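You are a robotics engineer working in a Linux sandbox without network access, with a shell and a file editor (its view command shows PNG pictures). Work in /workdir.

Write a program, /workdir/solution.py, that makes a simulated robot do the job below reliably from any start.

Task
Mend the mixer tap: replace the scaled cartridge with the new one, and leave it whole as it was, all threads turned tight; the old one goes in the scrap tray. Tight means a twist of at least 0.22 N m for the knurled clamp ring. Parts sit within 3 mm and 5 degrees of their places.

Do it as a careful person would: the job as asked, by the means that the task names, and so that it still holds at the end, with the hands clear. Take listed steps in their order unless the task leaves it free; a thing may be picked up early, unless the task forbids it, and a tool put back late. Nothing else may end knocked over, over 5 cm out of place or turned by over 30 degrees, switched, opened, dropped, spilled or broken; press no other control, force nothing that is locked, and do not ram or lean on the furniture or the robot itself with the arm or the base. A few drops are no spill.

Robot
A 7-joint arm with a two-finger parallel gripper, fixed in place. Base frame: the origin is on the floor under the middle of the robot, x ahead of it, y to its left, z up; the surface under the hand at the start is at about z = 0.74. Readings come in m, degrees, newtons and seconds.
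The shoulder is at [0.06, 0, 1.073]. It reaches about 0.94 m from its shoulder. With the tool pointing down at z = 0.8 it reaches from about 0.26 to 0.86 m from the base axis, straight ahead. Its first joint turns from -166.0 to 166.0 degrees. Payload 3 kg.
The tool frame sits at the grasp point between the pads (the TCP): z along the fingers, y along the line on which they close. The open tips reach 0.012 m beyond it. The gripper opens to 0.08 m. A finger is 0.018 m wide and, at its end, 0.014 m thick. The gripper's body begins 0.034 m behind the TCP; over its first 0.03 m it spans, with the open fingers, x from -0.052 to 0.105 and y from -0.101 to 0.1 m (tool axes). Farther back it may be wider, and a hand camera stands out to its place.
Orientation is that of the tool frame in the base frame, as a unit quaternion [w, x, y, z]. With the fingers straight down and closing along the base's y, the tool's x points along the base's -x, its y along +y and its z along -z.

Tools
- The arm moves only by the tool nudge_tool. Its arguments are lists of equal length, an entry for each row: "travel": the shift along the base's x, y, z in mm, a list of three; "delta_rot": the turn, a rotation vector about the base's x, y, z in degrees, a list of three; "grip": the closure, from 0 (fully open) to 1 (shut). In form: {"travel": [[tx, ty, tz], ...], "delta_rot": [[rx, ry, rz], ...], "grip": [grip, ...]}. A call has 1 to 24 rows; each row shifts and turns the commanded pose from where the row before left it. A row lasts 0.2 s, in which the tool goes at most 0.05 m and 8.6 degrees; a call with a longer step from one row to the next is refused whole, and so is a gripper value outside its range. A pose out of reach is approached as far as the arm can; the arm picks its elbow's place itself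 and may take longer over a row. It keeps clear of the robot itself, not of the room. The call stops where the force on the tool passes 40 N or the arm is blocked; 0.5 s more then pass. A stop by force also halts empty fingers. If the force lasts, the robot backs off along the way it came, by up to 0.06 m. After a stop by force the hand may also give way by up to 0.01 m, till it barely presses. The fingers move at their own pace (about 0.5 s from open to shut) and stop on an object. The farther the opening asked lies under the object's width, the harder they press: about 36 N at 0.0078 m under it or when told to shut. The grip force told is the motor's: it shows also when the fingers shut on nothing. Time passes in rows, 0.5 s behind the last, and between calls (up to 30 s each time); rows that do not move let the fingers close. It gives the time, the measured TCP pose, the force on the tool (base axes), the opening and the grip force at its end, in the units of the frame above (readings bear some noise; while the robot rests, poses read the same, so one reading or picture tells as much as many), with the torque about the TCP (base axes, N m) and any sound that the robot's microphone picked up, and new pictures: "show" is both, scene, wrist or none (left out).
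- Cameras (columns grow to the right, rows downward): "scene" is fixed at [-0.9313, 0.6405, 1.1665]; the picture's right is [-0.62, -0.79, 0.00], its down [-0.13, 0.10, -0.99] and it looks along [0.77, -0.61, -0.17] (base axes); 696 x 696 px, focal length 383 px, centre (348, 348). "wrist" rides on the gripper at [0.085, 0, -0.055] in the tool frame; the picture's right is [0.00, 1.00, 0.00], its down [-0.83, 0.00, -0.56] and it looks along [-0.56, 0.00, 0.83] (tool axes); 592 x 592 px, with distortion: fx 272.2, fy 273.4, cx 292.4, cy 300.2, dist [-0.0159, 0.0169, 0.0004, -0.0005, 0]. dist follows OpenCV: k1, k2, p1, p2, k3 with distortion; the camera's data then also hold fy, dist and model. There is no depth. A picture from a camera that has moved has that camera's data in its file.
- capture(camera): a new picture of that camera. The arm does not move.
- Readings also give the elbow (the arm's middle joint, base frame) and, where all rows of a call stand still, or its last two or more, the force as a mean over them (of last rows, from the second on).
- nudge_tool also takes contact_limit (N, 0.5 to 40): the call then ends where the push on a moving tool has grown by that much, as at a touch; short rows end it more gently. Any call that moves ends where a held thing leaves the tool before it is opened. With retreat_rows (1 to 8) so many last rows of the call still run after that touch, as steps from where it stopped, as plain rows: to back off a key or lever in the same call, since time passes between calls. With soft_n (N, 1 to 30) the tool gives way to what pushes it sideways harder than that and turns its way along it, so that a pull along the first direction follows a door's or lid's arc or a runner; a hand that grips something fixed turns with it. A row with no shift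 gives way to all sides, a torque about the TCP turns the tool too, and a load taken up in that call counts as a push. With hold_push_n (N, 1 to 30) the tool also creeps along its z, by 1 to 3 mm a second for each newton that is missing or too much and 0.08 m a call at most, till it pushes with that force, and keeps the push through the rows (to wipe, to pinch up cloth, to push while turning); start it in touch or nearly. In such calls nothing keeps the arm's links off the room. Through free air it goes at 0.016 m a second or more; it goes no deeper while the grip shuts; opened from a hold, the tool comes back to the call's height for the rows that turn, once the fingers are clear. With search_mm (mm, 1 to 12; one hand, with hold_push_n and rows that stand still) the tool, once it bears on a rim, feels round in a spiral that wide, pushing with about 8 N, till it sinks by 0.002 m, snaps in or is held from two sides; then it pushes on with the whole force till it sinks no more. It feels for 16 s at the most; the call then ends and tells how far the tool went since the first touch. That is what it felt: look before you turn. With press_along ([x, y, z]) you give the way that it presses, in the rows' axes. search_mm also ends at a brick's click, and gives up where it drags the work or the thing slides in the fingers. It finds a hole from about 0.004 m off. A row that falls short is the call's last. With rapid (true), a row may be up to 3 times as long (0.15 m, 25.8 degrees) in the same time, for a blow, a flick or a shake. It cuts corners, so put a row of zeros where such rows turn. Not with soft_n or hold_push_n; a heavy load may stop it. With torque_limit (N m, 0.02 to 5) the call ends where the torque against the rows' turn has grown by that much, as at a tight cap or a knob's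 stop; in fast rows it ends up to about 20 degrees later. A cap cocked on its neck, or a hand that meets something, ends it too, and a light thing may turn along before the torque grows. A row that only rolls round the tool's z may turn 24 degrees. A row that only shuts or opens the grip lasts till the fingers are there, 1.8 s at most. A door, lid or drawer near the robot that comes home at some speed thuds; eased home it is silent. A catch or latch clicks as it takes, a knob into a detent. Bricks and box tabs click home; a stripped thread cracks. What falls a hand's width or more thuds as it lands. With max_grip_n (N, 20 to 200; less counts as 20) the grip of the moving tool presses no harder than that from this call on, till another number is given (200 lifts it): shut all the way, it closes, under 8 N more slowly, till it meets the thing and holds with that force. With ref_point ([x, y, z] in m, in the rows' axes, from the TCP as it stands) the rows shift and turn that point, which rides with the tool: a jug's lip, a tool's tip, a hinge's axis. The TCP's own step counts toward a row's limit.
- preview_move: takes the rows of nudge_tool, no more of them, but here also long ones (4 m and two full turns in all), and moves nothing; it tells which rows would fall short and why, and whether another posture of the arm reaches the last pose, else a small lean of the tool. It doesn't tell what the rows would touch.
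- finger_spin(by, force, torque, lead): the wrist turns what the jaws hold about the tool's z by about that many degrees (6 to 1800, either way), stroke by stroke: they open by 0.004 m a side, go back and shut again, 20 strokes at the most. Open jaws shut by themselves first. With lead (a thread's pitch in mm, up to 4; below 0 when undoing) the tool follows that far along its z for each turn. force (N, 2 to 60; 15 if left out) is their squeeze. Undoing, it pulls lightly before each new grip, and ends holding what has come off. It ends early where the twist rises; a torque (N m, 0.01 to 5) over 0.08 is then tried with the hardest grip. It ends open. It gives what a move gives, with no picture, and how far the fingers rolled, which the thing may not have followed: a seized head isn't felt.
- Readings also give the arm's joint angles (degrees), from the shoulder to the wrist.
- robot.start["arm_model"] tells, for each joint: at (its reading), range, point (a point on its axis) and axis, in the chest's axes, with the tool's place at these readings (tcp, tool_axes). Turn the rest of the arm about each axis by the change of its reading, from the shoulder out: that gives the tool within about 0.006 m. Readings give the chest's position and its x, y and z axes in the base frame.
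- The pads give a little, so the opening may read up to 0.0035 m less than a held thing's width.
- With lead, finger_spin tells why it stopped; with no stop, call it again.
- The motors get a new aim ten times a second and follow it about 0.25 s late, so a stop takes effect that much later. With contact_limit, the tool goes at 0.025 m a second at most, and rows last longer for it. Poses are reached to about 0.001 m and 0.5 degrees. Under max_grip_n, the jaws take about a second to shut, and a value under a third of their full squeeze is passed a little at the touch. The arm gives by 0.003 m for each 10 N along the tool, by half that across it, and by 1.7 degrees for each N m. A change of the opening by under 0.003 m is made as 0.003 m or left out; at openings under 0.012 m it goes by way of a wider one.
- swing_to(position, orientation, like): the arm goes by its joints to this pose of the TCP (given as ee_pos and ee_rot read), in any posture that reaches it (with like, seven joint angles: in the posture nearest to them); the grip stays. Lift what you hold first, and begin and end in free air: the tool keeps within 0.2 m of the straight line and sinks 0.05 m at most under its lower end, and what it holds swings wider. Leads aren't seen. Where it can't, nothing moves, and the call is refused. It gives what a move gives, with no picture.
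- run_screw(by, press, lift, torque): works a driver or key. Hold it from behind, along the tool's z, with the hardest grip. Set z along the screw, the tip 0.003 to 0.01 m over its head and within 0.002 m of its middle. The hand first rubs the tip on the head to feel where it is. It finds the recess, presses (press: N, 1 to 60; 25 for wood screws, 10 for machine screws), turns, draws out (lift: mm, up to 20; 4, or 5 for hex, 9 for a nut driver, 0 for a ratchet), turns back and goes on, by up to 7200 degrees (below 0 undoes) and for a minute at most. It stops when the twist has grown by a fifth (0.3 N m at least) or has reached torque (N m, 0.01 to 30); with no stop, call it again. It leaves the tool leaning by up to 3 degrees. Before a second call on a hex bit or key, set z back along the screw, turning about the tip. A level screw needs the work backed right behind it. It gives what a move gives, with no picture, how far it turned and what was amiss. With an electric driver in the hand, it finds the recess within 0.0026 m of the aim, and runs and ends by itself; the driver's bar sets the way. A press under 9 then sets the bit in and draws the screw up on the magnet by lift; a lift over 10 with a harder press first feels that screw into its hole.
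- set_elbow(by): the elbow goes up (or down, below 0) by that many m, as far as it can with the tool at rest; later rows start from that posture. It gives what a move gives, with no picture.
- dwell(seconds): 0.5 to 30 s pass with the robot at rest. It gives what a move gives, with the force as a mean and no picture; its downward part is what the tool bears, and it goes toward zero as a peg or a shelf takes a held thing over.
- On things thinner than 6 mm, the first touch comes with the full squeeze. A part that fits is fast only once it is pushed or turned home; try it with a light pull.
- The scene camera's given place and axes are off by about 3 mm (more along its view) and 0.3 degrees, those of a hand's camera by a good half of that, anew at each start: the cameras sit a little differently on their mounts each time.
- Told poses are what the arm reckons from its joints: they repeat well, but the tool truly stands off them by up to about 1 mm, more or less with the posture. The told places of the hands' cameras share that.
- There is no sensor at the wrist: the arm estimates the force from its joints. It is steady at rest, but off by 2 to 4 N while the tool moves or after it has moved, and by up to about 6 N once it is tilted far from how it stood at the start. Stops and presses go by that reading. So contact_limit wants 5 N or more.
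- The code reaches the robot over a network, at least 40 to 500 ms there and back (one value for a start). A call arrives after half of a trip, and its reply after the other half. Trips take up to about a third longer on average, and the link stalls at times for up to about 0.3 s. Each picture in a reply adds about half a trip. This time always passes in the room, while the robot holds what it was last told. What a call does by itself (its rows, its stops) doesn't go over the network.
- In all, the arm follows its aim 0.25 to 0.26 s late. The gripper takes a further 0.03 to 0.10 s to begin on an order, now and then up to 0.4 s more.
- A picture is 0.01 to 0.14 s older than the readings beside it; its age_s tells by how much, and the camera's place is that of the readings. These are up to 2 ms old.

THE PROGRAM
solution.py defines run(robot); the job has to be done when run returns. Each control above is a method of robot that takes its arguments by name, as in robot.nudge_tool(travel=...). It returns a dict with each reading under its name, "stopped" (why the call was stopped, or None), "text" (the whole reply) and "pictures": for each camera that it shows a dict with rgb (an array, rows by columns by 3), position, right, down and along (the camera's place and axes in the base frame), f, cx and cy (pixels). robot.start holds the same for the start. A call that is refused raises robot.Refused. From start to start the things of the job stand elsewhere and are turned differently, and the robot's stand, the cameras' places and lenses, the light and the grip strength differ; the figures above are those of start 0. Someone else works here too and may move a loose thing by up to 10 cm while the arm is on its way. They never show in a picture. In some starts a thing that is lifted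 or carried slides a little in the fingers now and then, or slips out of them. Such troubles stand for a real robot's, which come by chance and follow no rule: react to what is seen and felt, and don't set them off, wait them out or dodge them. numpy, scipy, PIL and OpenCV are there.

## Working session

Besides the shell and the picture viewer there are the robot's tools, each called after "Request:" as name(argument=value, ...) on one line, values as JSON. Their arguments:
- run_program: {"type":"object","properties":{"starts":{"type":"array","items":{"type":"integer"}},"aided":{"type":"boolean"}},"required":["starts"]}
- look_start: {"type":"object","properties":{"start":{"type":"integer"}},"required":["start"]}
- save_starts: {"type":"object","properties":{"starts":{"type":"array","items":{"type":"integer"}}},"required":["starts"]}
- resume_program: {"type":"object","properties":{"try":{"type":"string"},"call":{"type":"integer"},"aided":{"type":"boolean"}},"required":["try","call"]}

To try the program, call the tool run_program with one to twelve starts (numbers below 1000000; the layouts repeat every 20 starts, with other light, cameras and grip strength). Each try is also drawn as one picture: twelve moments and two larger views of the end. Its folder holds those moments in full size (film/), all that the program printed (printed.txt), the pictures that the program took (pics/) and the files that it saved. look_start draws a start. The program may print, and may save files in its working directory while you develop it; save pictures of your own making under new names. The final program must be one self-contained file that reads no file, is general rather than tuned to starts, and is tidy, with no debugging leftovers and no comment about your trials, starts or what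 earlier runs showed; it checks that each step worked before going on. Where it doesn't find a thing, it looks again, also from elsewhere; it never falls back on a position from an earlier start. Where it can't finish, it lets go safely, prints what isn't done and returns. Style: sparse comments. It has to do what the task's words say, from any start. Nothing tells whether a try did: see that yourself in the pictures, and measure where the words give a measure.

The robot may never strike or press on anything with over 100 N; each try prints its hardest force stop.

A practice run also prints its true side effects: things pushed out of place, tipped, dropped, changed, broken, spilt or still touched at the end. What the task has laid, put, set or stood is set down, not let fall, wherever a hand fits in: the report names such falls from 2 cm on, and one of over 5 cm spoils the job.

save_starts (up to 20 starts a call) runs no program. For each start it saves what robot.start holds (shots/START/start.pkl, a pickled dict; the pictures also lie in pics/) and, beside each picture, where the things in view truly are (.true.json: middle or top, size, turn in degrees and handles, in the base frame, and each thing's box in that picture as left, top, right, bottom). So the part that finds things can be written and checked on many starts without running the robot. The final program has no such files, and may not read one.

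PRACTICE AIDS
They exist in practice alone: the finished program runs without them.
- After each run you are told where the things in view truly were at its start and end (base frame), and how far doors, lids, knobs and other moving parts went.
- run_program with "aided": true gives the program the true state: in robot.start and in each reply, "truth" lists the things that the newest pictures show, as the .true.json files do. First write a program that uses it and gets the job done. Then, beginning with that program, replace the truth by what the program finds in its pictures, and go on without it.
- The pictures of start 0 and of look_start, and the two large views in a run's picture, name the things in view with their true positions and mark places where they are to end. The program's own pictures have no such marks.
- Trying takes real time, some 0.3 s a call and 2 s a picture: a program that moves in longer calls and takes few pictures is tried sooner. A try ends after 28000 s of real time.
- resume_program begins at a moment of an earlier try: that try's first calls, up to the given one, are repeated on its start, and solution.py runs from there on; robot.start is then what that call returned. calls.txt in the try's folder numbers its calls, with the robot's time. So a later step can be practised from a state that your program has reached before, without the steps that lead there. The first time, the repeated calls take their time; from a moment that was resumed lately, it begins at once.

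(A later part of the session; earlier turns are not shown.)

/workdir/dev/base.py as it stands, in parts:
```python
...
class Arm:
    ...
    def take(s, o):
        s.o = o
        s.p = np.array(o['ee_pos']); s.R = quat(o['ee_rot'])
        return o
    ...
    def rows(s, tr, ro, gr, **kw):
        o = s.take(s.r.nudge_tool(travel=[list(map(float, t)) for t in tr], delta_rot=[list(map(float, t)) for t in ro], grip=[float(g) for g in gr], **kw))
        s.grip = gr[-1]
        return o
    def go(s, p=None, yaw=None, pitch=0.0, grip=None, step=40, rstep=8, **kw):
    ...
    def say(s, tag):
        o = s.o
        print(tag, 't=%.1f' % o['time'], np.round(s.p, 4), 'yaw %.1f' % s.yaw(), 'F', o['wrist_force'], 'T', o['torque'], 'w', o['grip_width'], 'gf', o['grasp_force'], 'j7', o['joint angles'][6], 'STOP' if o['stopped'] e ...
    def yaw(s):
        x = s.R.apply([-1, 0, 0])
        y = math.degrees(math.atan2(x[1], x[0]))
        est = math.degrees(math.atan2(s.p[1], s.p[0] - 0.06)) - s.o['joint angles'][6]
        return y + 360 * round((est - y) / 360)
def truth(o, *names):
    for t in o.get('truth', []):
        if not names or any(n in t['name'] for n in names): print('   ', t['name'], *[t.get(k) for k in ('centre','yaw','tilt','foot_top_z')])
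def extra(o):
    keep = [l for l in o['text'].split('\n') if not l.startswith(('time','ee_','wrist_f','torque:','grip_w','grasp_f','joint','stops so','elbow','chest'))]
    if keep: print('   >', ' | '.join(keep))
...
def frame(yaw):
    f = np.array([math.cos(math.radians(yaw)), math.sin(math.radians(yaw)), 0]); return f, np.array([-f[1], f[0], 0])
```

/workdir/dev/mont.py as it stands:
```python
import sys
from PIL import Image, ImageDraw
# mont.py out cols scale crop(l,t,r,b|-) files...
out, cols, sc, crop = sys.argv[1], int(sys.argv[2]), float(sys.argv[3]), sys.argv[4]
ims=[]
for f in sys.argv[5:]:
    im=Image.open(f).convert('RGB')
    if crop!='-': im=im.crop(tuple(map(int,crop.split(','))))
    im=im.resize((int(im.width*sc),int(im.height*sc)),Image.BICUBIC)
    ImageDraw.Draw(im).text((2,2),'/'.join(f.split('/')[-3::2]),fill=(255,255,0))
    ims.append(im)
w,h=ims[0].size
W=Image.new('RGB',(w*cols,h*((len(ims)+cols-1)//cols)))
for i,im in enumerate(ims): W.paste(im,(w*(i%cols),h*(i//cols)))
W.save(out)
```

View /tmp/c.png

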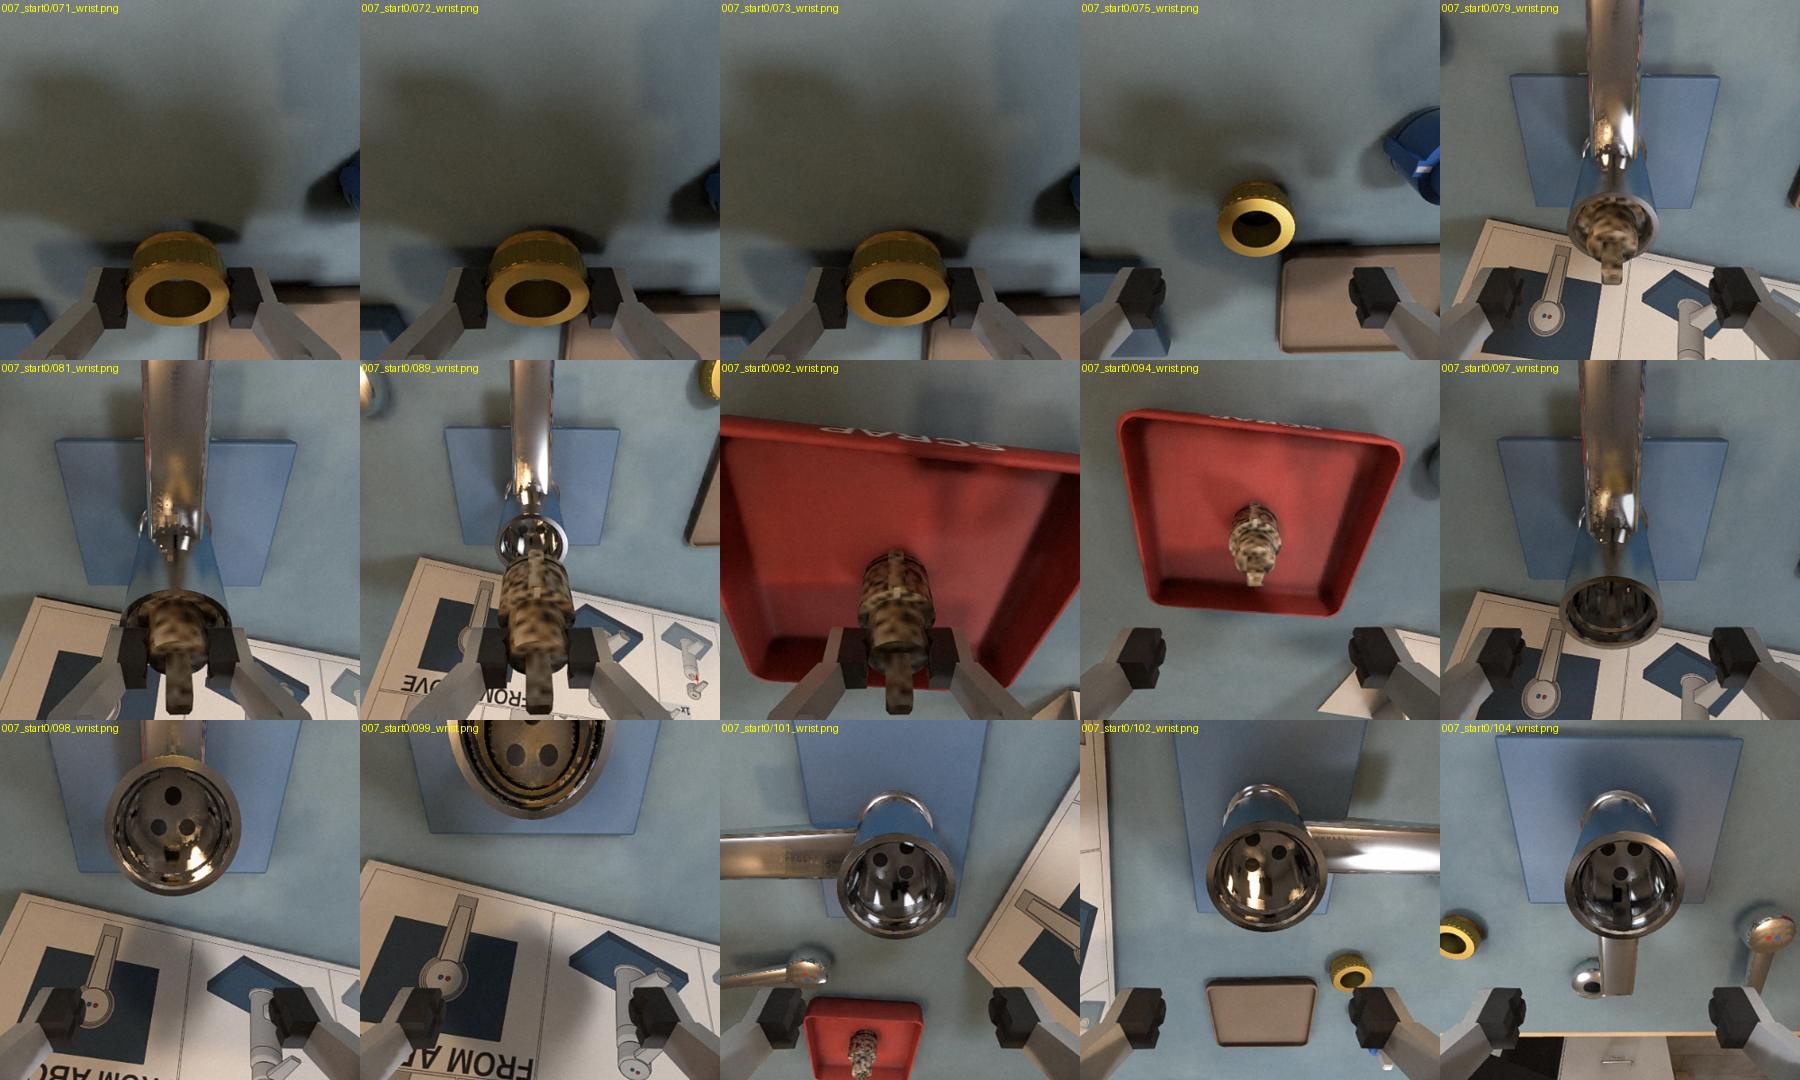

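```bash
cd /workdir; tail -1 runs/007_start0/calls.txt; cat > dev/e5.py <<'EOF'
def run(robot):
    a = Arm(robot); a.grip = 0
    c = np.array([0.6529, 0.3191, 0.0]); yaw = 45
    f, l = frame(yaw)
    a.go(a.p + Z*0.05)
    n = np.array([0.3875, 0.3835, 0])
    a.go(n + Z*0.93, 135)
    a.go(n + Z*0.83, 135); a.go(n + Z*0.791, 135, step=10); a.say('at')
    o = a.rows([O], [O], [1], show='wrist'); a.say('shut'); truth(o, 'new')
    a.go(n + Z*0.93, 135)
    a.go(c + Z*0.93, yaw)
    o = a.go(c + Z*0.905, yaw, show='wrist'); a.say('over'); truth(o, 'new')
    for z in (0.898, 0.894, 0.891, 0.888, 0.884, 0.878, 0.872, 0.866, 0.863, 0.861, 0.859, 0.857):
        o = a.go(c + Z*z, yaw, step=2); a.say('in'); extra(o)
        if o['wrist_force'][2] > 12: break
    o = robot.capture(camera='wrist'); truth(o, 'new')
EOF
cat dev/base.py dev/e5.py > solution.py
```

```text
80 226.3 s nudge_tool
```

Request:
resume_program(try="007_start0", call=80, aided=true)

```text
start 0: the program ran to its end; ended at 251 s after 16 calls; force stops 0; side effects: bt new is still touched; bt new does not stay where it was left; picture: runs/008_start0/film.png
truly, at the start (base frame, m): new cartridge middle [0.387, 0.384, 0.774], turned 45.0 degrees; mixer shroud middle [0.652, 0.32, 0.858], turned -45.0 degrees; mixer lever middle [0.627, 0.295, 0.883], turned -45.0 degrees; spare parts tray middle [0.479, 0.482, 0.745], turned -42.0 degrees
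truly, at the end (base frame, m): new cartridge middle [0.653, 0.32, 0.858], turned -51.0 degrees; knurled clamp ring middle [0.474, 0.357, 0.75], turned -44.0 degrees; mixer shroud middle [0.521, 0.223, 0.749], turned -44.0 degrees; mixer lever middle [0.665, 0.131, 0.755], turned -41.0 degrees; scaled cartridge middle [0.821, 0.092, 0.778], turned -45.0 degrees; mixer tap body middle [0.633, 0.301, 0.794], turned -45.0 degrees; mixer tap leaflet middle [0.782, 0.511, 0.873], turned -61.0 degrees; spare parts tray middle [0.479, 0.482, 0.745], turned -42.0 degrees; scrap tray middle [0.822, 0.092, 0.755], turned -50.0 degrees; folded pyjama top middle [0.705, 0.311, 0.447], turned 46.0 degrees
at t=234.1 [0.3881 0.3827 0.7913] yaw 135.4 F [1.6, 3.3, 1.3] T [-0.43, 0.06, 0.19] w 0.0798 gf 0.1 j7 -60.9  
shut t=235.4 [0.3884 0.3825 0.7913] yaw 135.4 F [1.8, 3.9, 1.2] T [-0.5, 0.01, 0.25] w 0.0237 gf 36.2 j7 -60.9  
    new cartridge [0.387, 0.383, 0.774] 44.0 0 [0.74, 0.808]
over t=241.1 [0.6531 0.3193 0.9058] yaw 45.0 F [1.3, 2.0, -2.6] T [-0.25, 0.2, 0.12] w 0.0237 gf 36.2 j7 -7.5  
    new cartridge [0.652, 0.321, 0.888] -51.0 0 [0.854, 0.922]
in t=242.7 [0.6531 0.3191 0.8974] yaw 44.5 F [1.9, 2.5, 0.1] T [-0.33, 0.15, 0.29] w 0.0237 gf 36.4 j7 -6.5  
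in t=243.8 [0.653  0.3188 0.893 ] yaw 45.3 F [0.5, 3.3, -0.7] T [-0.32, 0.03, 0.25] w 0.0237 gf 36.2 j7 -7.7  
in t=244.9 [0.6526 0.3194 0.8916] yaw 44.8 F [0.0, 2.8, -1.0] T [-0.17, 0.13, 0.09] w 0.0237 gf 36.1 j7 -6.6  
in t=246.0 [0.6529 0.3184 0.8894] yaw 44.8 F [-0.8, 0.6, 2.7] T [-0.34, 0.11, 0.19] w 0.0237 gf 35.8 j7 -6.6  
in t=247.3 [0.6547 0.319  0.8837] yaw 45.6 F [3.1, 0.1, 4.2] T [-0.45, -0.07, 0.33] w 0.0237 gf 35.9 j7 -7.5  
in t=248.6 [0.6547 0.3191 0.8827] yaw 45.0 F [4.2, 0.4, 8.3] T [-0.37, -0.16, 0.46] w 0.0237 gf 36.2 j7 -6.9  
in t=250.6 [0.6541 0.3189 0.8756] yaw 45.2 F [9.1, -0.6, 13.8] T [-0.15, 0.0, 0.6] w 0.0237 gf 35.7 j7 -6.0  
    new cartridge [0.653, 0.32, 0.858] -51.0 4 [0.823, 0.894]
```

```bash
cd /workdir; D=$(ls -d runs/* | tail -1); ls $D/pics | grep png | tr '\n' ' '; python3 dev/mont.py /tmp/c.png 3 2.6 180,240,410,490 $(ls $D/pics/*wrist.png | tail -n 3); python3 dev/mont.py /tmp/d.png 2 6 110,360,220,470 runs/007_start0/pics/099_wrist.png runs/007_start0/pics/097_wrist.png
```

```text
105_wrist.png 110_wrist.png 114_wrist.png 123_wrist.png 
```

View /tmp/c.png

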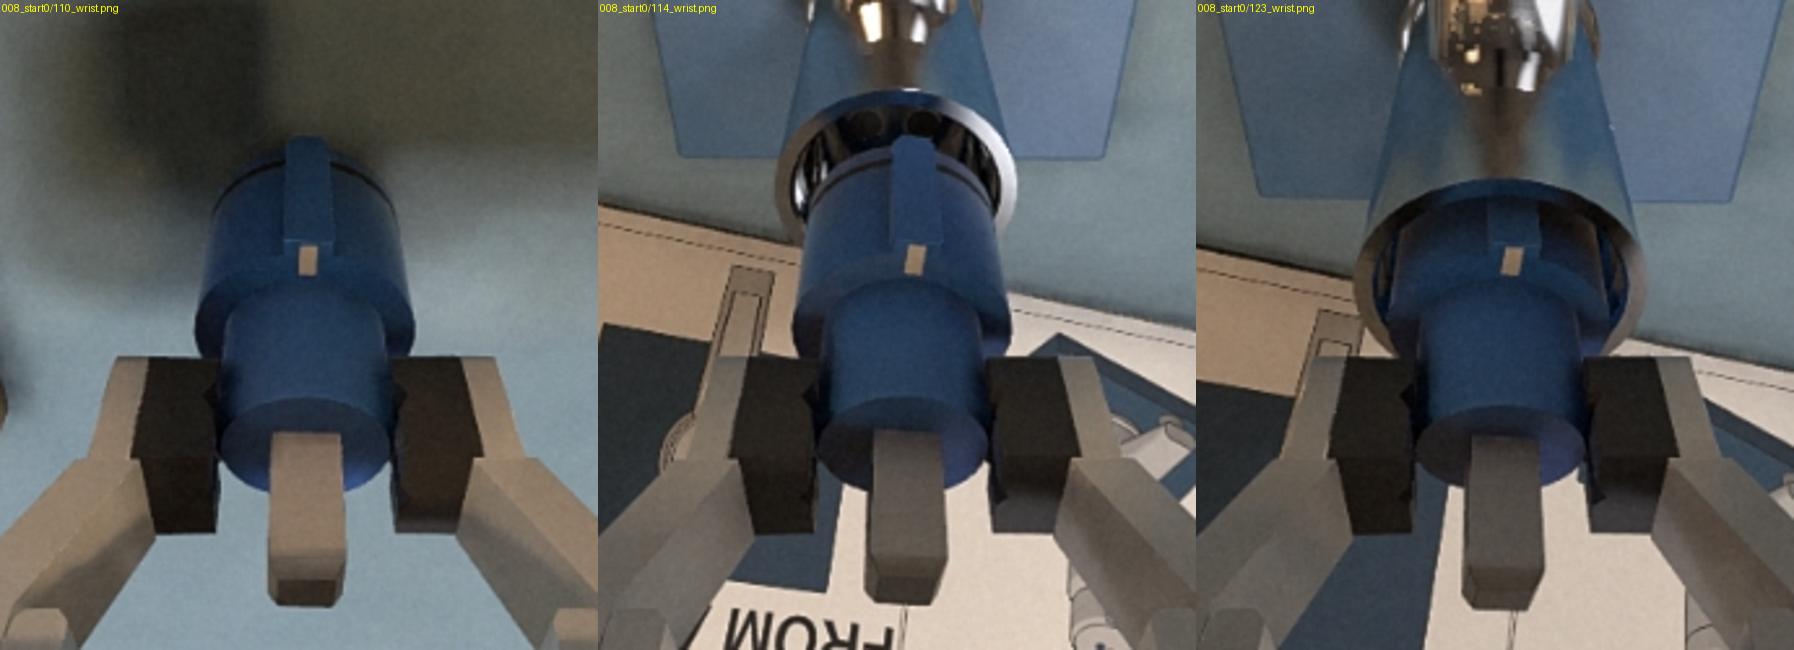

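View /tmp/d.png

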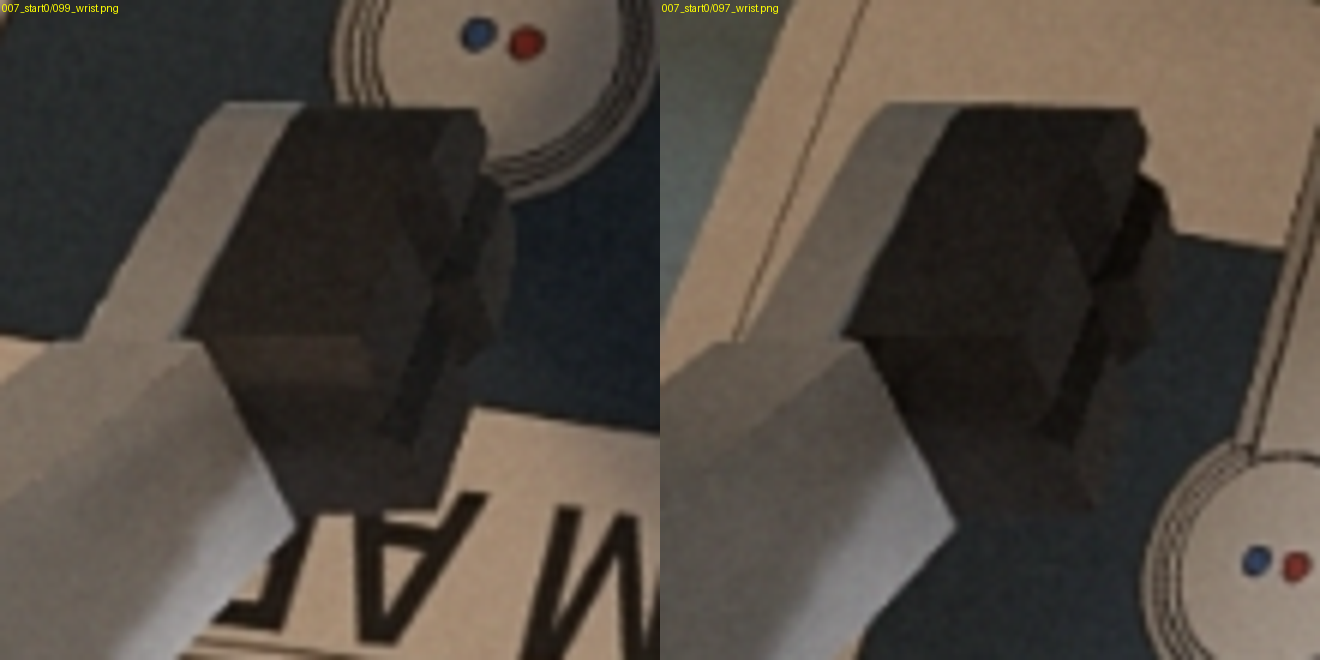

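```bash
cd /workdir; sed -n 80,92p runs/008_start0/calls.txt; cat > dev/e6.py <<'EOF'
def run(robot):
    a = Arm(robot); a.grip = 1
    c = np.array([0.6531, 0.3183, 0.0]); yaw = 51
    f, l = frame(yaw)
    o = a.go(c + Z*0.9, yaw, show='wrist'); a.say('over'); truth(o, 'new')
    for z in (0.894, 0.891, 0.888, 0.884, 0.878, 0.872, 0.866, 0.863, 0.861, 0.859, 0.857):
        o = a.go(c + Z*z, yaw, step=2); a.say('in'); extra(o)
        if o['wrist_force'][2] > 12: break
    o = robot.capture(camera='wrist'); truth(o, 'new')
    o = a.rows([O], [O], [0.3], show='wrist'); truth(o, 'new'); extra(o)
    o = a.go(c + Z*0.9, 45, show='wrist'); truth(o, 'new')
EOF
cat dev/base.py dev/e6.py > solution.py
```

```text
80 226.8 s nudge_tool
81 228.1 s nudge_tool
82 231.2 s nudge_tool
83 232.5 s nudge_tool
84 234.1 s nudge_tool
85 235.4 s nudge_tool
86 237.0 s nudge_tool
87 240.2 s nudge_tool
88 241.1 s nudge_tool
89 242.7 s nudge_tool
90 243.8 s nudge_tool
91 244.9 s nudge_tool
92 246.0 s nudge_tool
```

Request:
resume_program(try="008_start0", call=88, aided=true)

```text
start 0: the program ran to its end; ended at 259 s after 15 calls; force stops 0; side effects: none; picture: runs/009_start0/film.png
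truly, at the start (base frame, m): new cartridge middle [0.387, 0.384, 0.774], turned 45.0 degrees; mixer shroud middle [0.652, 0.32, 0.858], turned -45.0 degrees; mixer lever middle [0.627, 0.295, 0.883], turned -45.0 degrees; spare parts tray middle [0.479, 0.482, 0.745], turned -42.0 degrees
truly, at the end (base frame, m): new cartridge middle [0.651, 0.319, 0.845], turned -40.0 degrees; knurled clamp ring middle [0.474, 0.357, 0.75], turned -44.0 degrees; mixer shroud middle [0.521, 0.223, 0.749], turned -44.0 degrees; mixer lever middle [0.665, 0.131, 0.755], turned -41.0 degrees; scaled cartridge middle [0.821, 0.092, 0.778], turned -45.0 degrees; mixer tap body middle [0.633, 0.301, 0.794], turned -45.0 degrees; mixer tap leaflet middle [0.782, 0.511, 0.873], turned -61.0 degrees; spare parts tray middle [0.479, 0.482, 0.745], turned -42.0 degrees; scrap tray middle [0.822, 0.092, 0.755], turned -50.0 degrees; folded pyjama top middle [0.705, 0.311, 0.447], turned 46.0 degrees
over t=242.1 [0.6537 0.3187 0.8992] yaw 50.6 F [0.3, 1.3, -0.6] T [-0.13, 0.06, 0.12] w 0.0237 gf 35.9 j7 -12.2  
    new cartridge [0.652, 0.32, 0.882] -40.0 0 [0.848, 0.916]
in t=243.5 [0.6526 0.3176 0.8941] yaw 51.1 F [-1.1, 4.0, 1.3] T [-0.49, -0.23, 0.28] w 0.0237 gf 36.0 j7 -12.7  
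in t=244.6 [0.6537 0.3182 0.8911] yaw 51.1 F [-1.5, 2.5, 0.7] T [-0.5, -0.41, 0.12] w 0.0237 gf 36.2 j7 -13.0  
in t=245.7 [0.6526 0.3182 0.8894] yaw 51.0 F [-0.3, 1.4, 2.1] T [-0.46, 0.01, 0.14] w 0.0237 gf 36.2 j7 -12.4  
in t=247.1 [0.6531 0.3185 0.8832] yaw 51.0 F [-1.1, 1.0, 1.1] T [-0.43, 0.01, 0.37] w 0.0237 gf 35.7 j7 -12.2  
in t=248.3 [0.6534 0.318  0.8781] yaw 50.9 F [0.6, 1.6, 0.6] T [-0.16, -0.03, 0.21] w 0.0237 gf 36.4 j7 -12.6  
in t=249.8 [0.6529 0.3181 0.8717] yaw 50.9 F [0.7, -0.2, 1.4] T [-0.18, 0.03, 0.17] w 0.0237 gf 36.2 j7 -11.2  
in t=251.2 [0.6531 0.318  0.8668] yaw 50.9 F [-1.6, -1.4, 3.1] T [-0.31, 0.19, 0.23] w 0.0237 gf 36.1 j7 -11.1  
in t=252.4 [0.6533 0.3181 0.8629] yaw 50.9 F [0.0, -2.1, 1.6] T [-0.27, 0.2, 0.3] w 0.0237 gf 36.4 j7 -11.2  
in t=253.3 [0.6531 0.3181 0.8625] yaw 51.2 F [-1.9, -3.1, 3.8] T [-0.46, 0.18, 0.21] w 0.0237 gf 36.0 j7 -11.4  
in t=254.4 [0.6531 0.3182 0.8625] yaw 51.2 F [-4.3, -4.3, 11.7] T [-0.38, 0.08, 0.22] w 0.0237 gf 35.9 j7 -11.3  
in t=255.7 [0.6531 0.3182 0.8624] yaw 51.1 F [-8.2, -6.8, 21.4] T [-0.41, 0.13, 0.16] w 0.0237 gf 36.4 j7 -11.2  
    new cartridge [0.652, 0.32, 0.845] -40.0 1 [0.811, 0.88]
    new cartridge [0.651, 0.319, 0.845] -40.0 0 [0.811, 0.879]
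   > mean force: [0.65, 1.84, 1.45]
    new cartridge [0.651, 0.319, 0.845] -40.0 0 [0.811, 0.879]
```

```bash
cd /workdir; D=$(ls -d runs/* | tail -1); ls $D/pics | grep png | tr '\n' ' '; python3 dev/mont.py /tmp/c.png 5 2.4 220,220,380,490 $(ls $D/pics/*wrist.png | tail -n 5)
```

```text
116_wrist.png 117_wrist.png 130_wrist.png 131_wrist.png 132_wrist.png 
```

View /tmp/c.png

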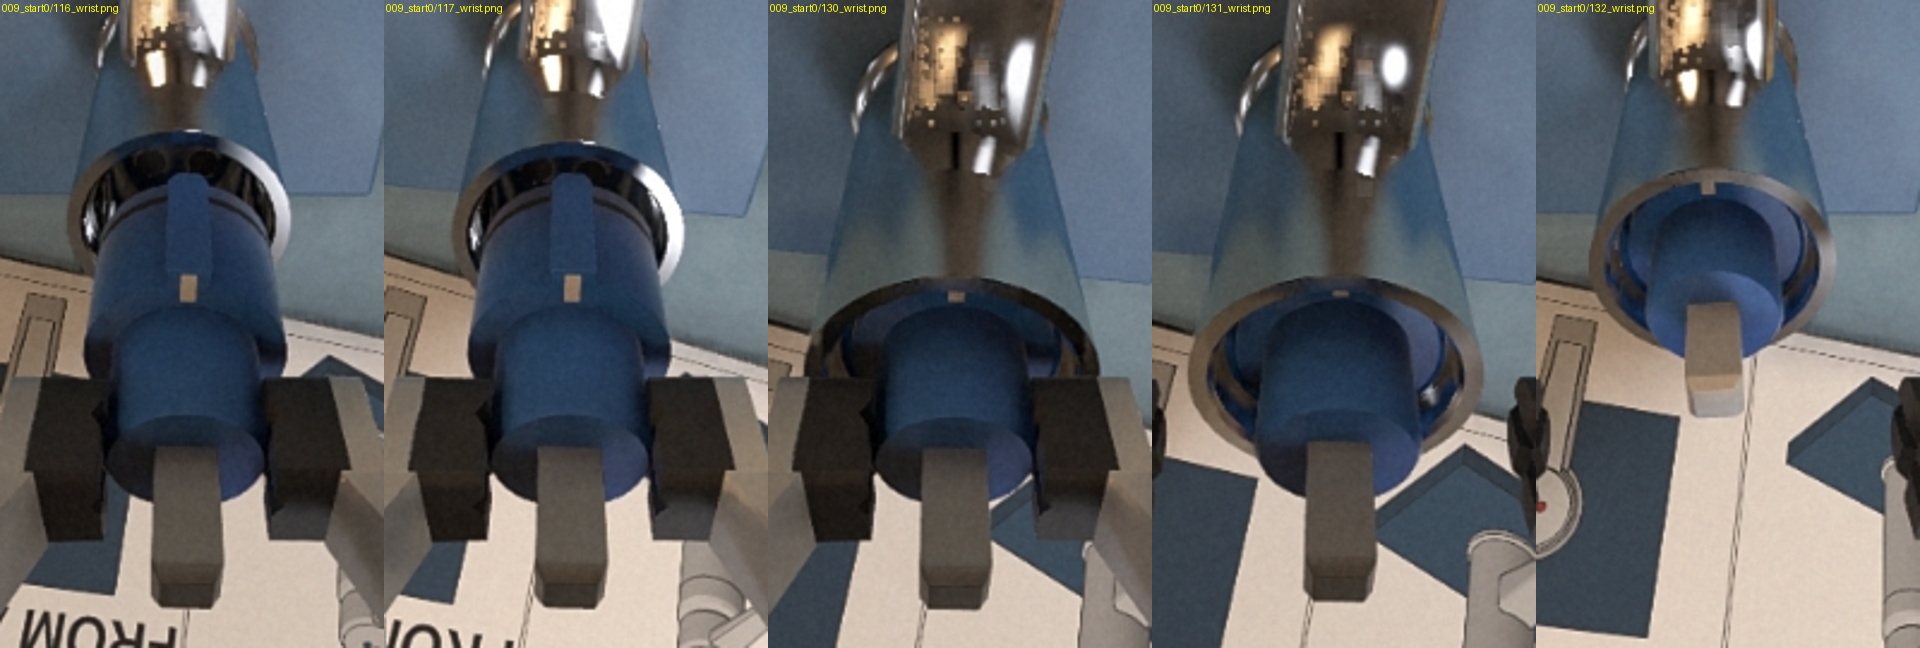

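```bash
cd /workdir; tail -2 runs/009_start0/calls.txt; cat > dev/e7.py <<'EOF'
def run(robot):
    a = Arm(robot); a.grip = 0
    c = np.array([0.6527, 0.3187, 0.0]); yaw = 45
    f, l = frame(yaw)
    a.go(c + Z*0.93, 45, grip=0)
    n = np.array([0.4749, 0.3558, 0])
    a.go(n + Z*0.93, 45)
    a.go(n + Z*0.79, 45); a.go(n + Z*0.761, 45, step=10); a.say('at')
    o = a.rows([O], [O], [1], show='wrist'); a.say('shut'); truth(o, 'ring')
    a.go(n + Z*0.92, 45)
    a.go(c + Z*0.92, yaw)
    o = a.go(c + Z*0.905, yaw, show='wrist'); a.say('over'); truth(o, 'ring')
    for z in (0.89, 0.882, 0.878, 0.874, 0.870, 0.868, 0.866, 0.864):
        o = a.go(c + Z*z, yaw, step=2); a.say('in'); extra(o)
        if o['wrist_force'][2] > 5: break
    o = robot.capture(camera='wrist'); truth(o, 'ring')
    for i in range(3):
        o = a.take(robot.finger_spin(by=720, force=20, lead=1.5, torque=0.3)); a.say('spin'); extra(o)
        oo = robot.capture(camera='wrist'); truth(oo, 'ring')
        if o['stopped']: break
EOF
cat dev/base.py dev/e7.py > solution.py
```

```text
102 258.0 s nudge_tool
103 259.0 s nudge_tool
```

Request:
resume_program(try="009_start0", call=103, aided=true)

```text
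start 0: the program ran to its end; ended at 374 s after 21 calls; force stops 0; side effects: none; picture: runs/010_start0/film.png
truly, at the start (base frame, m): new cartridge middle [0.387, 0.384, 0.774], turned 45.0 degrees; mixer shroud middle [0.652, 0.32, 0.858], turned -45.0 degrees; mixer lever middle [0.627, 0.295, 0.883], turned -45.0 degrees; spare parts tray middle [0.479, 0.482, 0.745], turned -42.0 degrees
truly, at the end (base frame, m): new cartridge middle [0.651, 0.319, 0.845], turned -41.0 degrees; knurled clamp ring middle [0.652, 0.32, 0.85], turned -60.0 degrees; mixer shroud middle [0.521, 0.223, 0.749], turned -44.0 degrees; mixer lever middle [0.665, 0.131, 0.755], turned -41.0 degrees; scaled cartridge middle [0.821, 0.092, 0.778], turned -45.0 degrees; mixer tap body middle [0.634, 0.301, 0.794], turned -45.0 degrees; mixer tap leaflet middle [0.782, 0.511, 0.873], turned -61.0 degrees; spare parts tray middle [0.479, 0.482, 0.745], turned -42.0 degrees; scrap tray middle [0.822, 0.092, 0.755], turned -50.0 degrees; folded pyjama top middle [0.705, 0.311, 0.447], turned 46.0 degrees; folded pyjama top middle [0.703, 0.324, 0.426], turned 44.0 degrees; linen tray middle [0.677, 0.344, 0.421], turned 45.0 degrees
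at t=265.6 [0.4744 0.3561 0.7617] yaw 44.9 F [1.3, 1.1, -1.2] T [-0.16, -0.04, 0.08] w 0.0798 gf 0.1 j7 13.9  
shut t=267.2 [0.4751 0.3555 0.7618] yaw 44.9 F [1.5, 2.6, -0.8] T [-0.25, 0.09, 0.2] w 0.0402 gf 36.3 j7 13.9  
    knurled clamp ring [0.474, 0.358, 0.75] -44.0 0 [0.74, 0.759]
over t=272.4 [0.6528 0.3195 0.9051] yaw 45.0 F [0.2, 2.4, -0.7] T [-0.09, 0.09, 0.24] w 0.0402 gf 36.2 j7 -6.3  
    knurled clamp ring [0.652, 0.322, 0.893] -44.0 1 [0.883, 0.902]
in t=275.5 [0.6538 0.3173 0.8892] yaw 45.0 F [0.3, 3.8, -1.1] T [-0.56, 0.01, 0.37] w 0.0402 gf 36.4 j7 -6.1  
in t=277.0 [0.6523 0.3184 0.8819] yaw 45.0 F [0.3, 0.1, -0.3] T [-0.04, 0.01, 0.18] w 0.0402 gf 36.2 j7 -6.2  
in t=278.1 [0.6528 0.318  0.8777] yaw 45.0 F [1.8, 0.4, 1.0] T [-0.13, 0.11, 0.12] w 0.0402 gf 36.1 j7 -6.2  
in t=279.2 [0.6525 0.3183 0.8748] yaw 45.0 F [0.2, -1.5, 1.2] T [0.15, -0.14, 0.26] w 0.0402 gf 35.9 j7 -6.0  
in t=280.6 [0.6528 0.3188 0.8698] yaw 44.8 F [-1.6, -3.2, 3.1] T [-0.1, -0.14, -0.01] w 0.0402 gf 36.0 j7 -5.4  
in t=282.0 [0.6529 0.3176 0.8675] yaw 44.8 F [2.1, -5.2, 0.5] T [0.21, 0.04, 0.3] w 0.0402 gf 36.5 j7 -5.6  
in t=282.9 [0.6529 0.3176 0.8675] yaw 45.0 F [0.6, -8.0, 4.6] T [-0.02, 0.31, 0.28] w 0.0402 gf 36.1 j7 -5.9  
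in t=284.0 [0.6529 0.3176 0.8675] yaw 45.0 F [-2.5, -12.2, 11.0] T [0.0, 0.34, 0.3] w 0.0402 gf 36.1 j7 -5.9  
    knurled clamp ring [0.652, 0.32, 0.855] -44.0 0 [0.845, 0.864]
spin t=335.7 [0.6533 0.3181 0.8642] yaw 44.8 F [1.2, 1.8, 1.0] T [-0.31, 0.0, -0.13] w 0.0615 gf 0.1 j7 -9.2  
   > mean force: [1.18, 1.73, 1.03] | fingers rolled: 720.0 | strokes: 6
    knurled clamp ring [0.652, 0.32, 0.852] -45.0 0 [0.842, 0.861]
spin t=373.7 [0.6531 0.3176 0.862 ] yaw 84.8 F [1.0, 2.5, -2.2] T [-0.3, -0.04, 0.01] w 0.0621 gf 0.1 j7 -45.6 STOP the twist at the wrist rose to the torque asked for
   > mean force: [0.76, 2.52, -1.9] | fingers rolled: 375.0 | strokes: 5 | stopped: the twist at the wrist rose to the torque asked for
    knurled clamp ring [0.652, 0.32, 0.85] -60.0 0 [0.841, 0.86]
```

```bash
cd /workdir; tail -2 runs/010_start0/calls.txt; cat > dev/e8.py <<'EOF'
def run(robot):
    a = Arm(robot); a.grip = 0.2
    def rd(tag):
        o = a.o
        t = [t for t in robot.capture(camera='wrist')['truth'] if 'ring' in t['name'] or 'tap body' in t['name']]
        print(tag, 'yaw %.1f' % a.yaw(), 'Tz', o['torque'][2], 'j7', o['joint angles'][6], [(x['yaw']) for x in t], o.get('heard', ''), o['stopped'] or '')
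    for d in (-10, -3, 3, 3, -3):
        a.rows([O], [Z*d], [0.2]); rd('free %d' % d)
    a.rows([O], [O], [1]); rd('shut')
    for d in [3]*8 + [-3]*22:
        a.rows([O], [Z*d], [1]); rd('turn %d' % d)
EOF
cat dev/base.py dev/e8.py > solution.py
```

```text
123 373.7 s finger_spin
124 373.9 s capture
```

Request:
resume_program(try="010_start0", call=123, aided=true)

```text
start 0: the program ran to its end; ended at 454 s after 72 calls; force stops 0; side effects: bt ring is still touched; picture: runs/011_start0/film.png
truly, at the start (base frame, m): new cartridge middle [0.387, 0.384, 0.774], turned 45.0 degrees; mixer shroud middle [0.652, 0.32, 0.858], turned -45.0 degrees; mixer lever middle [0.627, 0.295, 0.883], turned -45.0 degrees; spare parts tray middle [0.479, 0.482, 0.745], turned -42.0 degrees
truly, at the end (base frame, m): new cartridge middle [0.651, 0.32, 0.845], turned -42.0 degrees; knurled clamp ring middle [0.652, 0.32, 0.85], turned -64.0 degrees; mixer shroud middle [0.521, 0.223, 0.749], turned -44.0 degrees; mixer lever middle [0.665, 0.131, 0.755], turned -41.0 degrees; scaled cartridge middle [0.821, 0.092, 0.778], turned -45.0 degrees; mixer tap body middle [0.634, 0.302, 0.794], turned -46.0 degrees; mixer tap leaflet middle [0.782, 0.511, 0.873], turned -61.0 degrees; spare parts tray middle [0.479, 0.482, 0.745], turned -42.0 degrees; scrap tray middle [0.822, 0.092, 0.755], turned -50.0 degrees; folded pyjama top middle [0.705, 0.311, 0.447], turned 46.0 degrees; folded pyjama top middle [0.703, 0.324, 0.426], turned 44.0 degrees
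free -10 yaw 19.4 Tz 0.2 j7 12.2 [-61.0, -46.0]  
free -3 yaw 16.4 Tz 0.26 j7 15.1 [-61.0, -46.0]  
free 3 yaw 19.7 Tz 0.14 j7 12.0 [-61.0, -46.0]  
free 3 yaw 22.5 Tz 0.01 j7 9.4 [-61.0, -46.0]  
free -3 yaw 19.6 Tz 0.12 j7 12.1 [-61.0, -46.0]  
shut yaw 19.7 Tz 0.46 j7 12.0 [-61.0, -46.0]  
turn 3 yaw 22.0 Tz -0.26 j7 9.9 [-61.0, -46.0]  
turn 3 yaw 25.4 Tz 0.15 j7 6.8 [-61.0, -46.0]  
turn 3 yaw 28.0 Tz -0.24 j7 4.3 [-61.0, -46.0]  
turn 3 yaw 30.6 Tz -0.2 j7 1.9 [-60.0, -46.0]  
turn 3 yaw 34.0 Tz -0.22 j7 -1.2 [-56.0, -46.0]  
turn 3 yaw 37.3 Tz -0.15 j7 -4.3 [-53.0, -46.0]  
turn 3 yaw 40.2 Tz -0.11 j7 -7.1 [-50.0, -46.0]  
turn 3 yaw 43.2 Tz 0.16 j7 -9.8 [-47.0, -46.0]  
turn -3 yaw 40.9 Tz 0.15 j7 -7.6 [-50.0, -46.0]  
turn -3 yaw 37.8 Tz 0.0 j7 -4.8 [-53.0, -46.0]  
turn -3 yaw 35.1 Tz 0.19 j7 -2.2 [-55.0, -46.0]  
turn -3 yaw 32.2 Tz 0.45 j7 0.4 [-57.0, -46.0]  
turn -3 yaw 29.5 Tz 0.52 j7 2.9 [-59.0, -46.0]  
turn -3 yaw 26.8 Tz 0.79 j7 5.6 [-61.0, -46.0]  
turn -3 yaw 23.5 Tz 0.8 j7 8.4 [-62.0, -46.0]  
turn -3 yaw 20.5 Tz 0.36 j7 11.3 [-62.0, -46.0]  
turn -3 yaw 17.5 Tz 0.6 j7 14.1 [-62.0, -46.0]  
turn -3 yaw 14.4 Tz 0.57 j7 16.8 [-63.0, -46.0]  
turn -3 yaw 11.4 Tz 0.5 j7 19.6 [-63.0, -46.0]  
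turn -3 yaw 8.3 Tz 0.54 j7 22.6 [-63.0, -46.0]  
turn -3 yaw 5.0 Tz 0.45 j7 25.5 [-63.0, -46.0]  
turn -3 yaw 1.9 Tz 0.26 j7 28.4 [-63.0, -46.0]  
turn -3 yaw -1.3 Tz 0.01 j7 31.5 [-63.0, -46.0]  
turn -3 yaw -3.7 Tz 0.31 j7 33.4 [-63.0, -46.0]  
turn -3 yaw -6.0 Tz 0.77 j7 35.7 [-63.0, -46.0]  
turn -3 yaw -9.3 Tz 0.89 j7 38.8 [-63.0, -46.0]  
turn -3 yaw -12.2 Tz 0.69 j7 41.6 [-63.0, -46.0]  
turn -3 yaw -15.6 Tz 0.69 j7 44.3 [-63.0, -46.0]  
turn -3 yaw -18.8 Tz 0.55 j7 47.4 [-64.0, -46.0]  
turn -3 yaw -22.0 Tz 0.61 j7 50.5 [-64.0, -46.0]
```

```bash
cd /workdir; cat > dev/e9.py <<'EOF'
def run(robot):
    a = Arm(robot); a.grip = 0.2
    yaw = 45
    a.go(a.p + Z*0.06, grip=0)
    T = {t['name']: t for t in robot.capture(camera='wrist')['truth']}
    off = np.array([0.0009, -0.0012, 0])
    c = np.array([0.652, 0.32, 0.0]) + off
    n = np.array([0.521, 0.223, 0]) + off
    a.go(c + Z*0.93, -45)
    a.go(n + Z*0.93, -45+0)
    a.go(n + Z*0.82, -45); a.say('near')
    a.go(n + Z*0.93, 225-180)
    a.go(n + Z*0.93, 225)
    a.go(n + Z*0.79, 225); a.go(n + Z*0.7535, 225, step=10); a.say('at')
    o = a.rows([O], [O], [1], show='wrist'); a.say('shut'); truth(o, 'shroud')
    a.go(n + Z*0.92, 225)
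    a.go(c + Z*0.92, yaw)
    o = a.go(c + Z*0.90, yaw, show='wrist'); a.say('over'); truth(o, 'shroud')
    for z in (0.885, 0.875, 0.870, 0.866, 0.863, 0.861, 0.859, 0.857, 0.855, 0.853):
        o = a.go(c + Z*z, yaw, step=2); a.say('in'); extra(o)
        if o['wrist_force'][2] > 22: break
    o = a.rows([O], [O], [0], show='wrist'); truth(o, 'shroud'); extra(o)
    a.go(c + Z*0.93, yaw)
    f, l = frame(49)
    n = np.array([0.665, 0.131, 0]) + 0.035*f + off
    a.go(n + Z*0.93, 49); a.go(n + Z*0.79, 49); a.go(n + Z*0.755, 49, step=10); a.say('at')
    o = a.rows([O], [O], [1], show='wrist'); a.say('shut'); truth(o, 'lever')
    a.go(n + Z*0.93, 49)
    a.go(c + Z*0.93, 48)
    o = a.go(c + Z*0.90, 48, show='wrist'); a.say('over'); truth(o, 'lever', 'new')
    for z in (0.894, 0.891, 0.888, 0.885, 0.883, 0.881, 0.879, 0.877, 0.875):
        o = a.go(c + Z*z, 48, step=2); a.say('in'); extra(o)
        if o['wrist_force'][2] > 22: break
    o = a.rows([O], [O], [0], show='wrist'); truth(o, 'lever'); extra(o)
    a.go(c + Z*0.96, yaw, show='wrist')
EOF
sed -i '/a.go(c + Z\*0.93, -45)/d; /a.go(n + Z\*0.93, -45+0)/d; /a.go(n + Z\*0.82, -45)/d; /225-180/d' dev/e9.py; sed -i 's/, 225/, 135/g' dev/e9.py
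cat dev/base.py dev/e9.py > solution.py
```

```text
(no output)
```

Request:
resume_program(try="010_start0", call=123, aided=true)

```text
start 0: the program ran to its end; ended at 476 s after 35 calls; force stops 10, the hardest at 44 N; side effects: none; picture: runs/012_start0/film.png
truly, at the start (base frame, m): new cartridge middle [0.387, 0.384, 0.774], turned 45.0 degrees; mixer shroud middle [0.652, 0.32, 0.858], turned -45.0 degrees; mixer lever middle [0.627, 0.295, 0.883], turned -45.0 degrees; spare parts tray middle [0.479, 0.482, 0.745], turned -42.0 degrees
truly, at the end (base frame, m): new cartridge middle [0.652, 0.32, 0.845], turned -41.0 degrees; knurled clamp ring middle [0.653, 0.32, 0.85], turned -61.0 degrees; mixer shroud middle [0.522, 0.224, 0.749], turned -44.0 degrees; mixer lever middle [0.716, 0.19, 0.755], turned -42.0 degrees; scaled cartridge middle [0.821, 0.092, 0.778], turned -45.0 degrees; mixer tap body middle [0.634, 0.302, 0.794], turned -46.0 degrees; mixer tap leaflet middle [0.782, 0.511, 0.873], turned -61.0 degrees; spare parts tray middle [0.479, 0.482, 0.745], turned -42.0 degrees; scrap tray middle [0.822, 0.092, 0.755], turned -50.0 degrees
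ured one
in t=446.3 [0.6559 0.3229 0.8911] yaw 44.7 F [-4.4, -0.3, 7.7] T [-0.28, -0.11, 0.2] w 0.0 gf 0.1 j7 -9.9 STOP stopped in row 11: the force on the tool passed its limit at 42 N (the readings are from after the stop); the commanded pose is now the measured one
   > stopped in row 11: the force on the tool passed its limit at 42 N (the readings are from after the stop); the commanded pose is now the measured one
in t=449.3 [0.6564 0.3239 0.891 ] yaw 44.7 F [-2.9, -1.0, 7.9] T [-0.2, 0.13, 0.12] w 0.0 gf 0.0 j7 -9.7 STOP stopped in row 12: the force on the tool passed its limit at 43 N (the readings are from after the stop); the commanded pose is now the measured one
   > stopped in row 12: the force on the tool passed its limit at 43 N (the readings are from after the stop); the commanded pose is now the measured one
in t=452.4 [0.657  0.3248 0.8912] yaw 44.8 F [-2.0, 0.5, 9.9] T [-0.42, 0.14, 0.17] w 0.0 gf 0.0 j7 -9.7 STOP stopped in row 12: the force on the tool passed its limit at 44 N (the readings are from after the stop); the commanded pose is now the measured one
   > stopped in row 12: the force on the tool passed its limit at 44 N (the readings are from after the stop); the commanded pose is now the measured one
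    mixer shroud [0.522, 0.224, 0.749] -44.0 0 [0.74, 0.759]
   > mean force: [-0.79, 2.34, 2.82]
at t=460.1 [0.6895 0.1568 0.7591] yaw 49.0 F [-2.0, 4.1, 9.5] T [-0.71, -0.06, 0.18] w 0.0792 gf 0.0 j7 -27.5  
shut t=461.4 [0.6889 0.156  0.7549] yaw 48.9 F [1.5, 3.8, 0.3] T [-0.6, 0.06, 0.08] w 0.0 gf 26.3 j7 -28.2  
    mixer lever [0.727, 0.202, 0.755] -42.0 0 [0.74, 0.77]
over t=465.8 [0.6524 0.3192 0.9007] yaw 48.2 F [2.2, 1.9, 1.3] T [-0.19, 0.19, 0.08] w 0.0 gf 26.3 j7 -13.8  
    new cartridge [0.652, 0.32, 0.845] -41.0 0 [0.811, 0.879]
    mixer lever [0.716, 0.19, 0.755] -42.0 0 [0.74, 0.77]
in t=467.4 [0.6532 0.3178 0.8934] yaw 47.8 F [0.6, 0.4, 2.5] T [-0.03, 0.05, 0.22] w 0.0 gf 26.4 j7 -13.4  
in t=468.6 [0.6529 0.3198 0.8912] yaw 48.2 F [0.2, 1.7, 1.5] T [-0.27, -0.05, 0.45] w 0.0 gf 26.4 j7 -13.6  
in t=469.7 [0.6529 0.3197 0.8911] yaw 47.8 F [-2.1, 3.2, 7.2] T [-0.17, -0.17, 0.35] w 0.0 gf 26.0 j7 -13.3  
in t=471.2 [0.653  0.3197 0.891 ] yaw 48.3 F [-4.3, 3.4, 15.6] T [-0.26, -0.06, 0.26] w 0.0 gf 25.8 j7 -14.0  
in t=472.9 [0.6529 0.3197 0.891 ] yaw 47.9 F [-10.9, 1.8, 31.2] T [-0.45, 0.01, 0.23] w 0.0 gf 26.2 j7 -13.4  
    mixer lever [0.716, 0.19, 0.755] -42.0 0 [0.74, 0.77]
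   > mean force: [1.51, 3.79, 1.93]
```

```bash
cd /workdir; D=$(ls -d runs/* | tail -1); head -16 $D/printed.txt; python3 dev/mont.py /tmp/c.png 4 1.1 100,100,500,500 $(ls $D/pics/*wrist.png | tail -n 7)
```

```text
at t=416.9 [0.5243 0.2225 0.7726] yaw 135.1 F [0.2, 3.1, -0.3] T [-0.34, -0.08, 0.23] w 0.0801 gf 0.2 j7 -91.0 STOP stopped in row 4: the force on the tool passed its limit at 42 N (the readings are from after the stop); the commanded pose is now the measured one
shut t=418.7 [0.5252 0.223  0.7719] yaw 135.1 F [1.2, 2.5, 0.2] T [-0.55, 0.18, -0.05] w 0.0 gf 28.5 j7 -91.0  
    mixer shroud [0.522, 0.224, 0.749] -44.0 0 [0.74, 0.759]
over t=424.3 [0.6535 0.3182 0.9008] yaw 44.9 F [3.3, 0.2, 0.1] T [-0.02, 0.24, 0.15] w 0.0 gf 28.4 j7 -10.6  
    mixer shroud [0.522, 0.224, 0.749] -44.0 0 [0.74, 0.759]
in t=426.7 [0.6528 0.3188 0.8911] yaw 44.9 F [-1.3, -2.7, 14.1] T [-0.11, 0.11, 0.17] w 0.0 gf 27.5 j7 -10.7  
in t=429.3 [0.653  0.3199 0.891 ] yaw 44.9 F [0.2, 1.6, 5.0] T [-0.29, 0.18, 0.04] w 0.0 gf 0.9 j7 -10.5 STOP stopped in row 9: the force on the tool passed its limit at 44 N (the readings are from after the stop); the commanded pose is now the measured one
   > stopped in row 9: the force on the tool passed its limit at 44 N (the readings are from after the stop); the commanded pose is now the measured one
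in t=432.2 [0.6532 0.3204 0.891 ] yaw 44.8 F [-3.1, 0.4, 7.3] T [-0.33, 0.17, 0.2] w 0.0 gf 0.0 j7 -10.4 STOP stopped in row 11: the force on the tool passed its limit at 43 N (the readings are from after the stop); the commanded pose is now the measured one
   > stopped in row 11: the force on the tool passed its limit at 43 N (the readings are from after the stop); the commanded pose is now the measured one
in t=435.0 [0.6535 0.3208 0.8911] yaw 44.8 F [-3.7, -0.2, 6.7] T [-0.32, -0.03, 0.01] w 0.0 gf 0.0 j7 -10.2 STOP stopped in row 11: the force on the tool passed its limit at 44 N (the readings are from after the stop); the commanded pose is now the measured one
   > stopped in row 11: the force on the tool passed its limit at 44 N (the readings are from after the stop); the commanded pose is now the measured one
in t=437.7 [0.6535 0.3213 0.891 ] yaw 44.8 F [-2.9, -0.1, 6.6] T [-0.3, 0.0, 0.36] w 0.0 gf 0.0 j7 -9.9 STOP stopped in row 11: the force on the tool passed its limit at 44 N (the readings are from after the stop); the commanded pose is now the measured one
   > stopped in row 11: the force on the tool passed its limit at 44 N (the readings are from after the stop); the commanded pose is now the measured one
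in t=440.5 [0.6547 0.3216 0.8911] yaw 44.8 F [-3.0, -0.4, 8.7] T [-0.33, 0.03, -0.01] w 0.0 gf 0.0 j7 -10.0 STOP stopped in row 11: the force on the tool passed its limit at 44 N (the readings are from after the stop); the commanded pose is now the measured one
   > stopped in row 11: the force on the tool passed its limit at 44 N (the readings are from after the stop); the commanded pose is now the measured one
```

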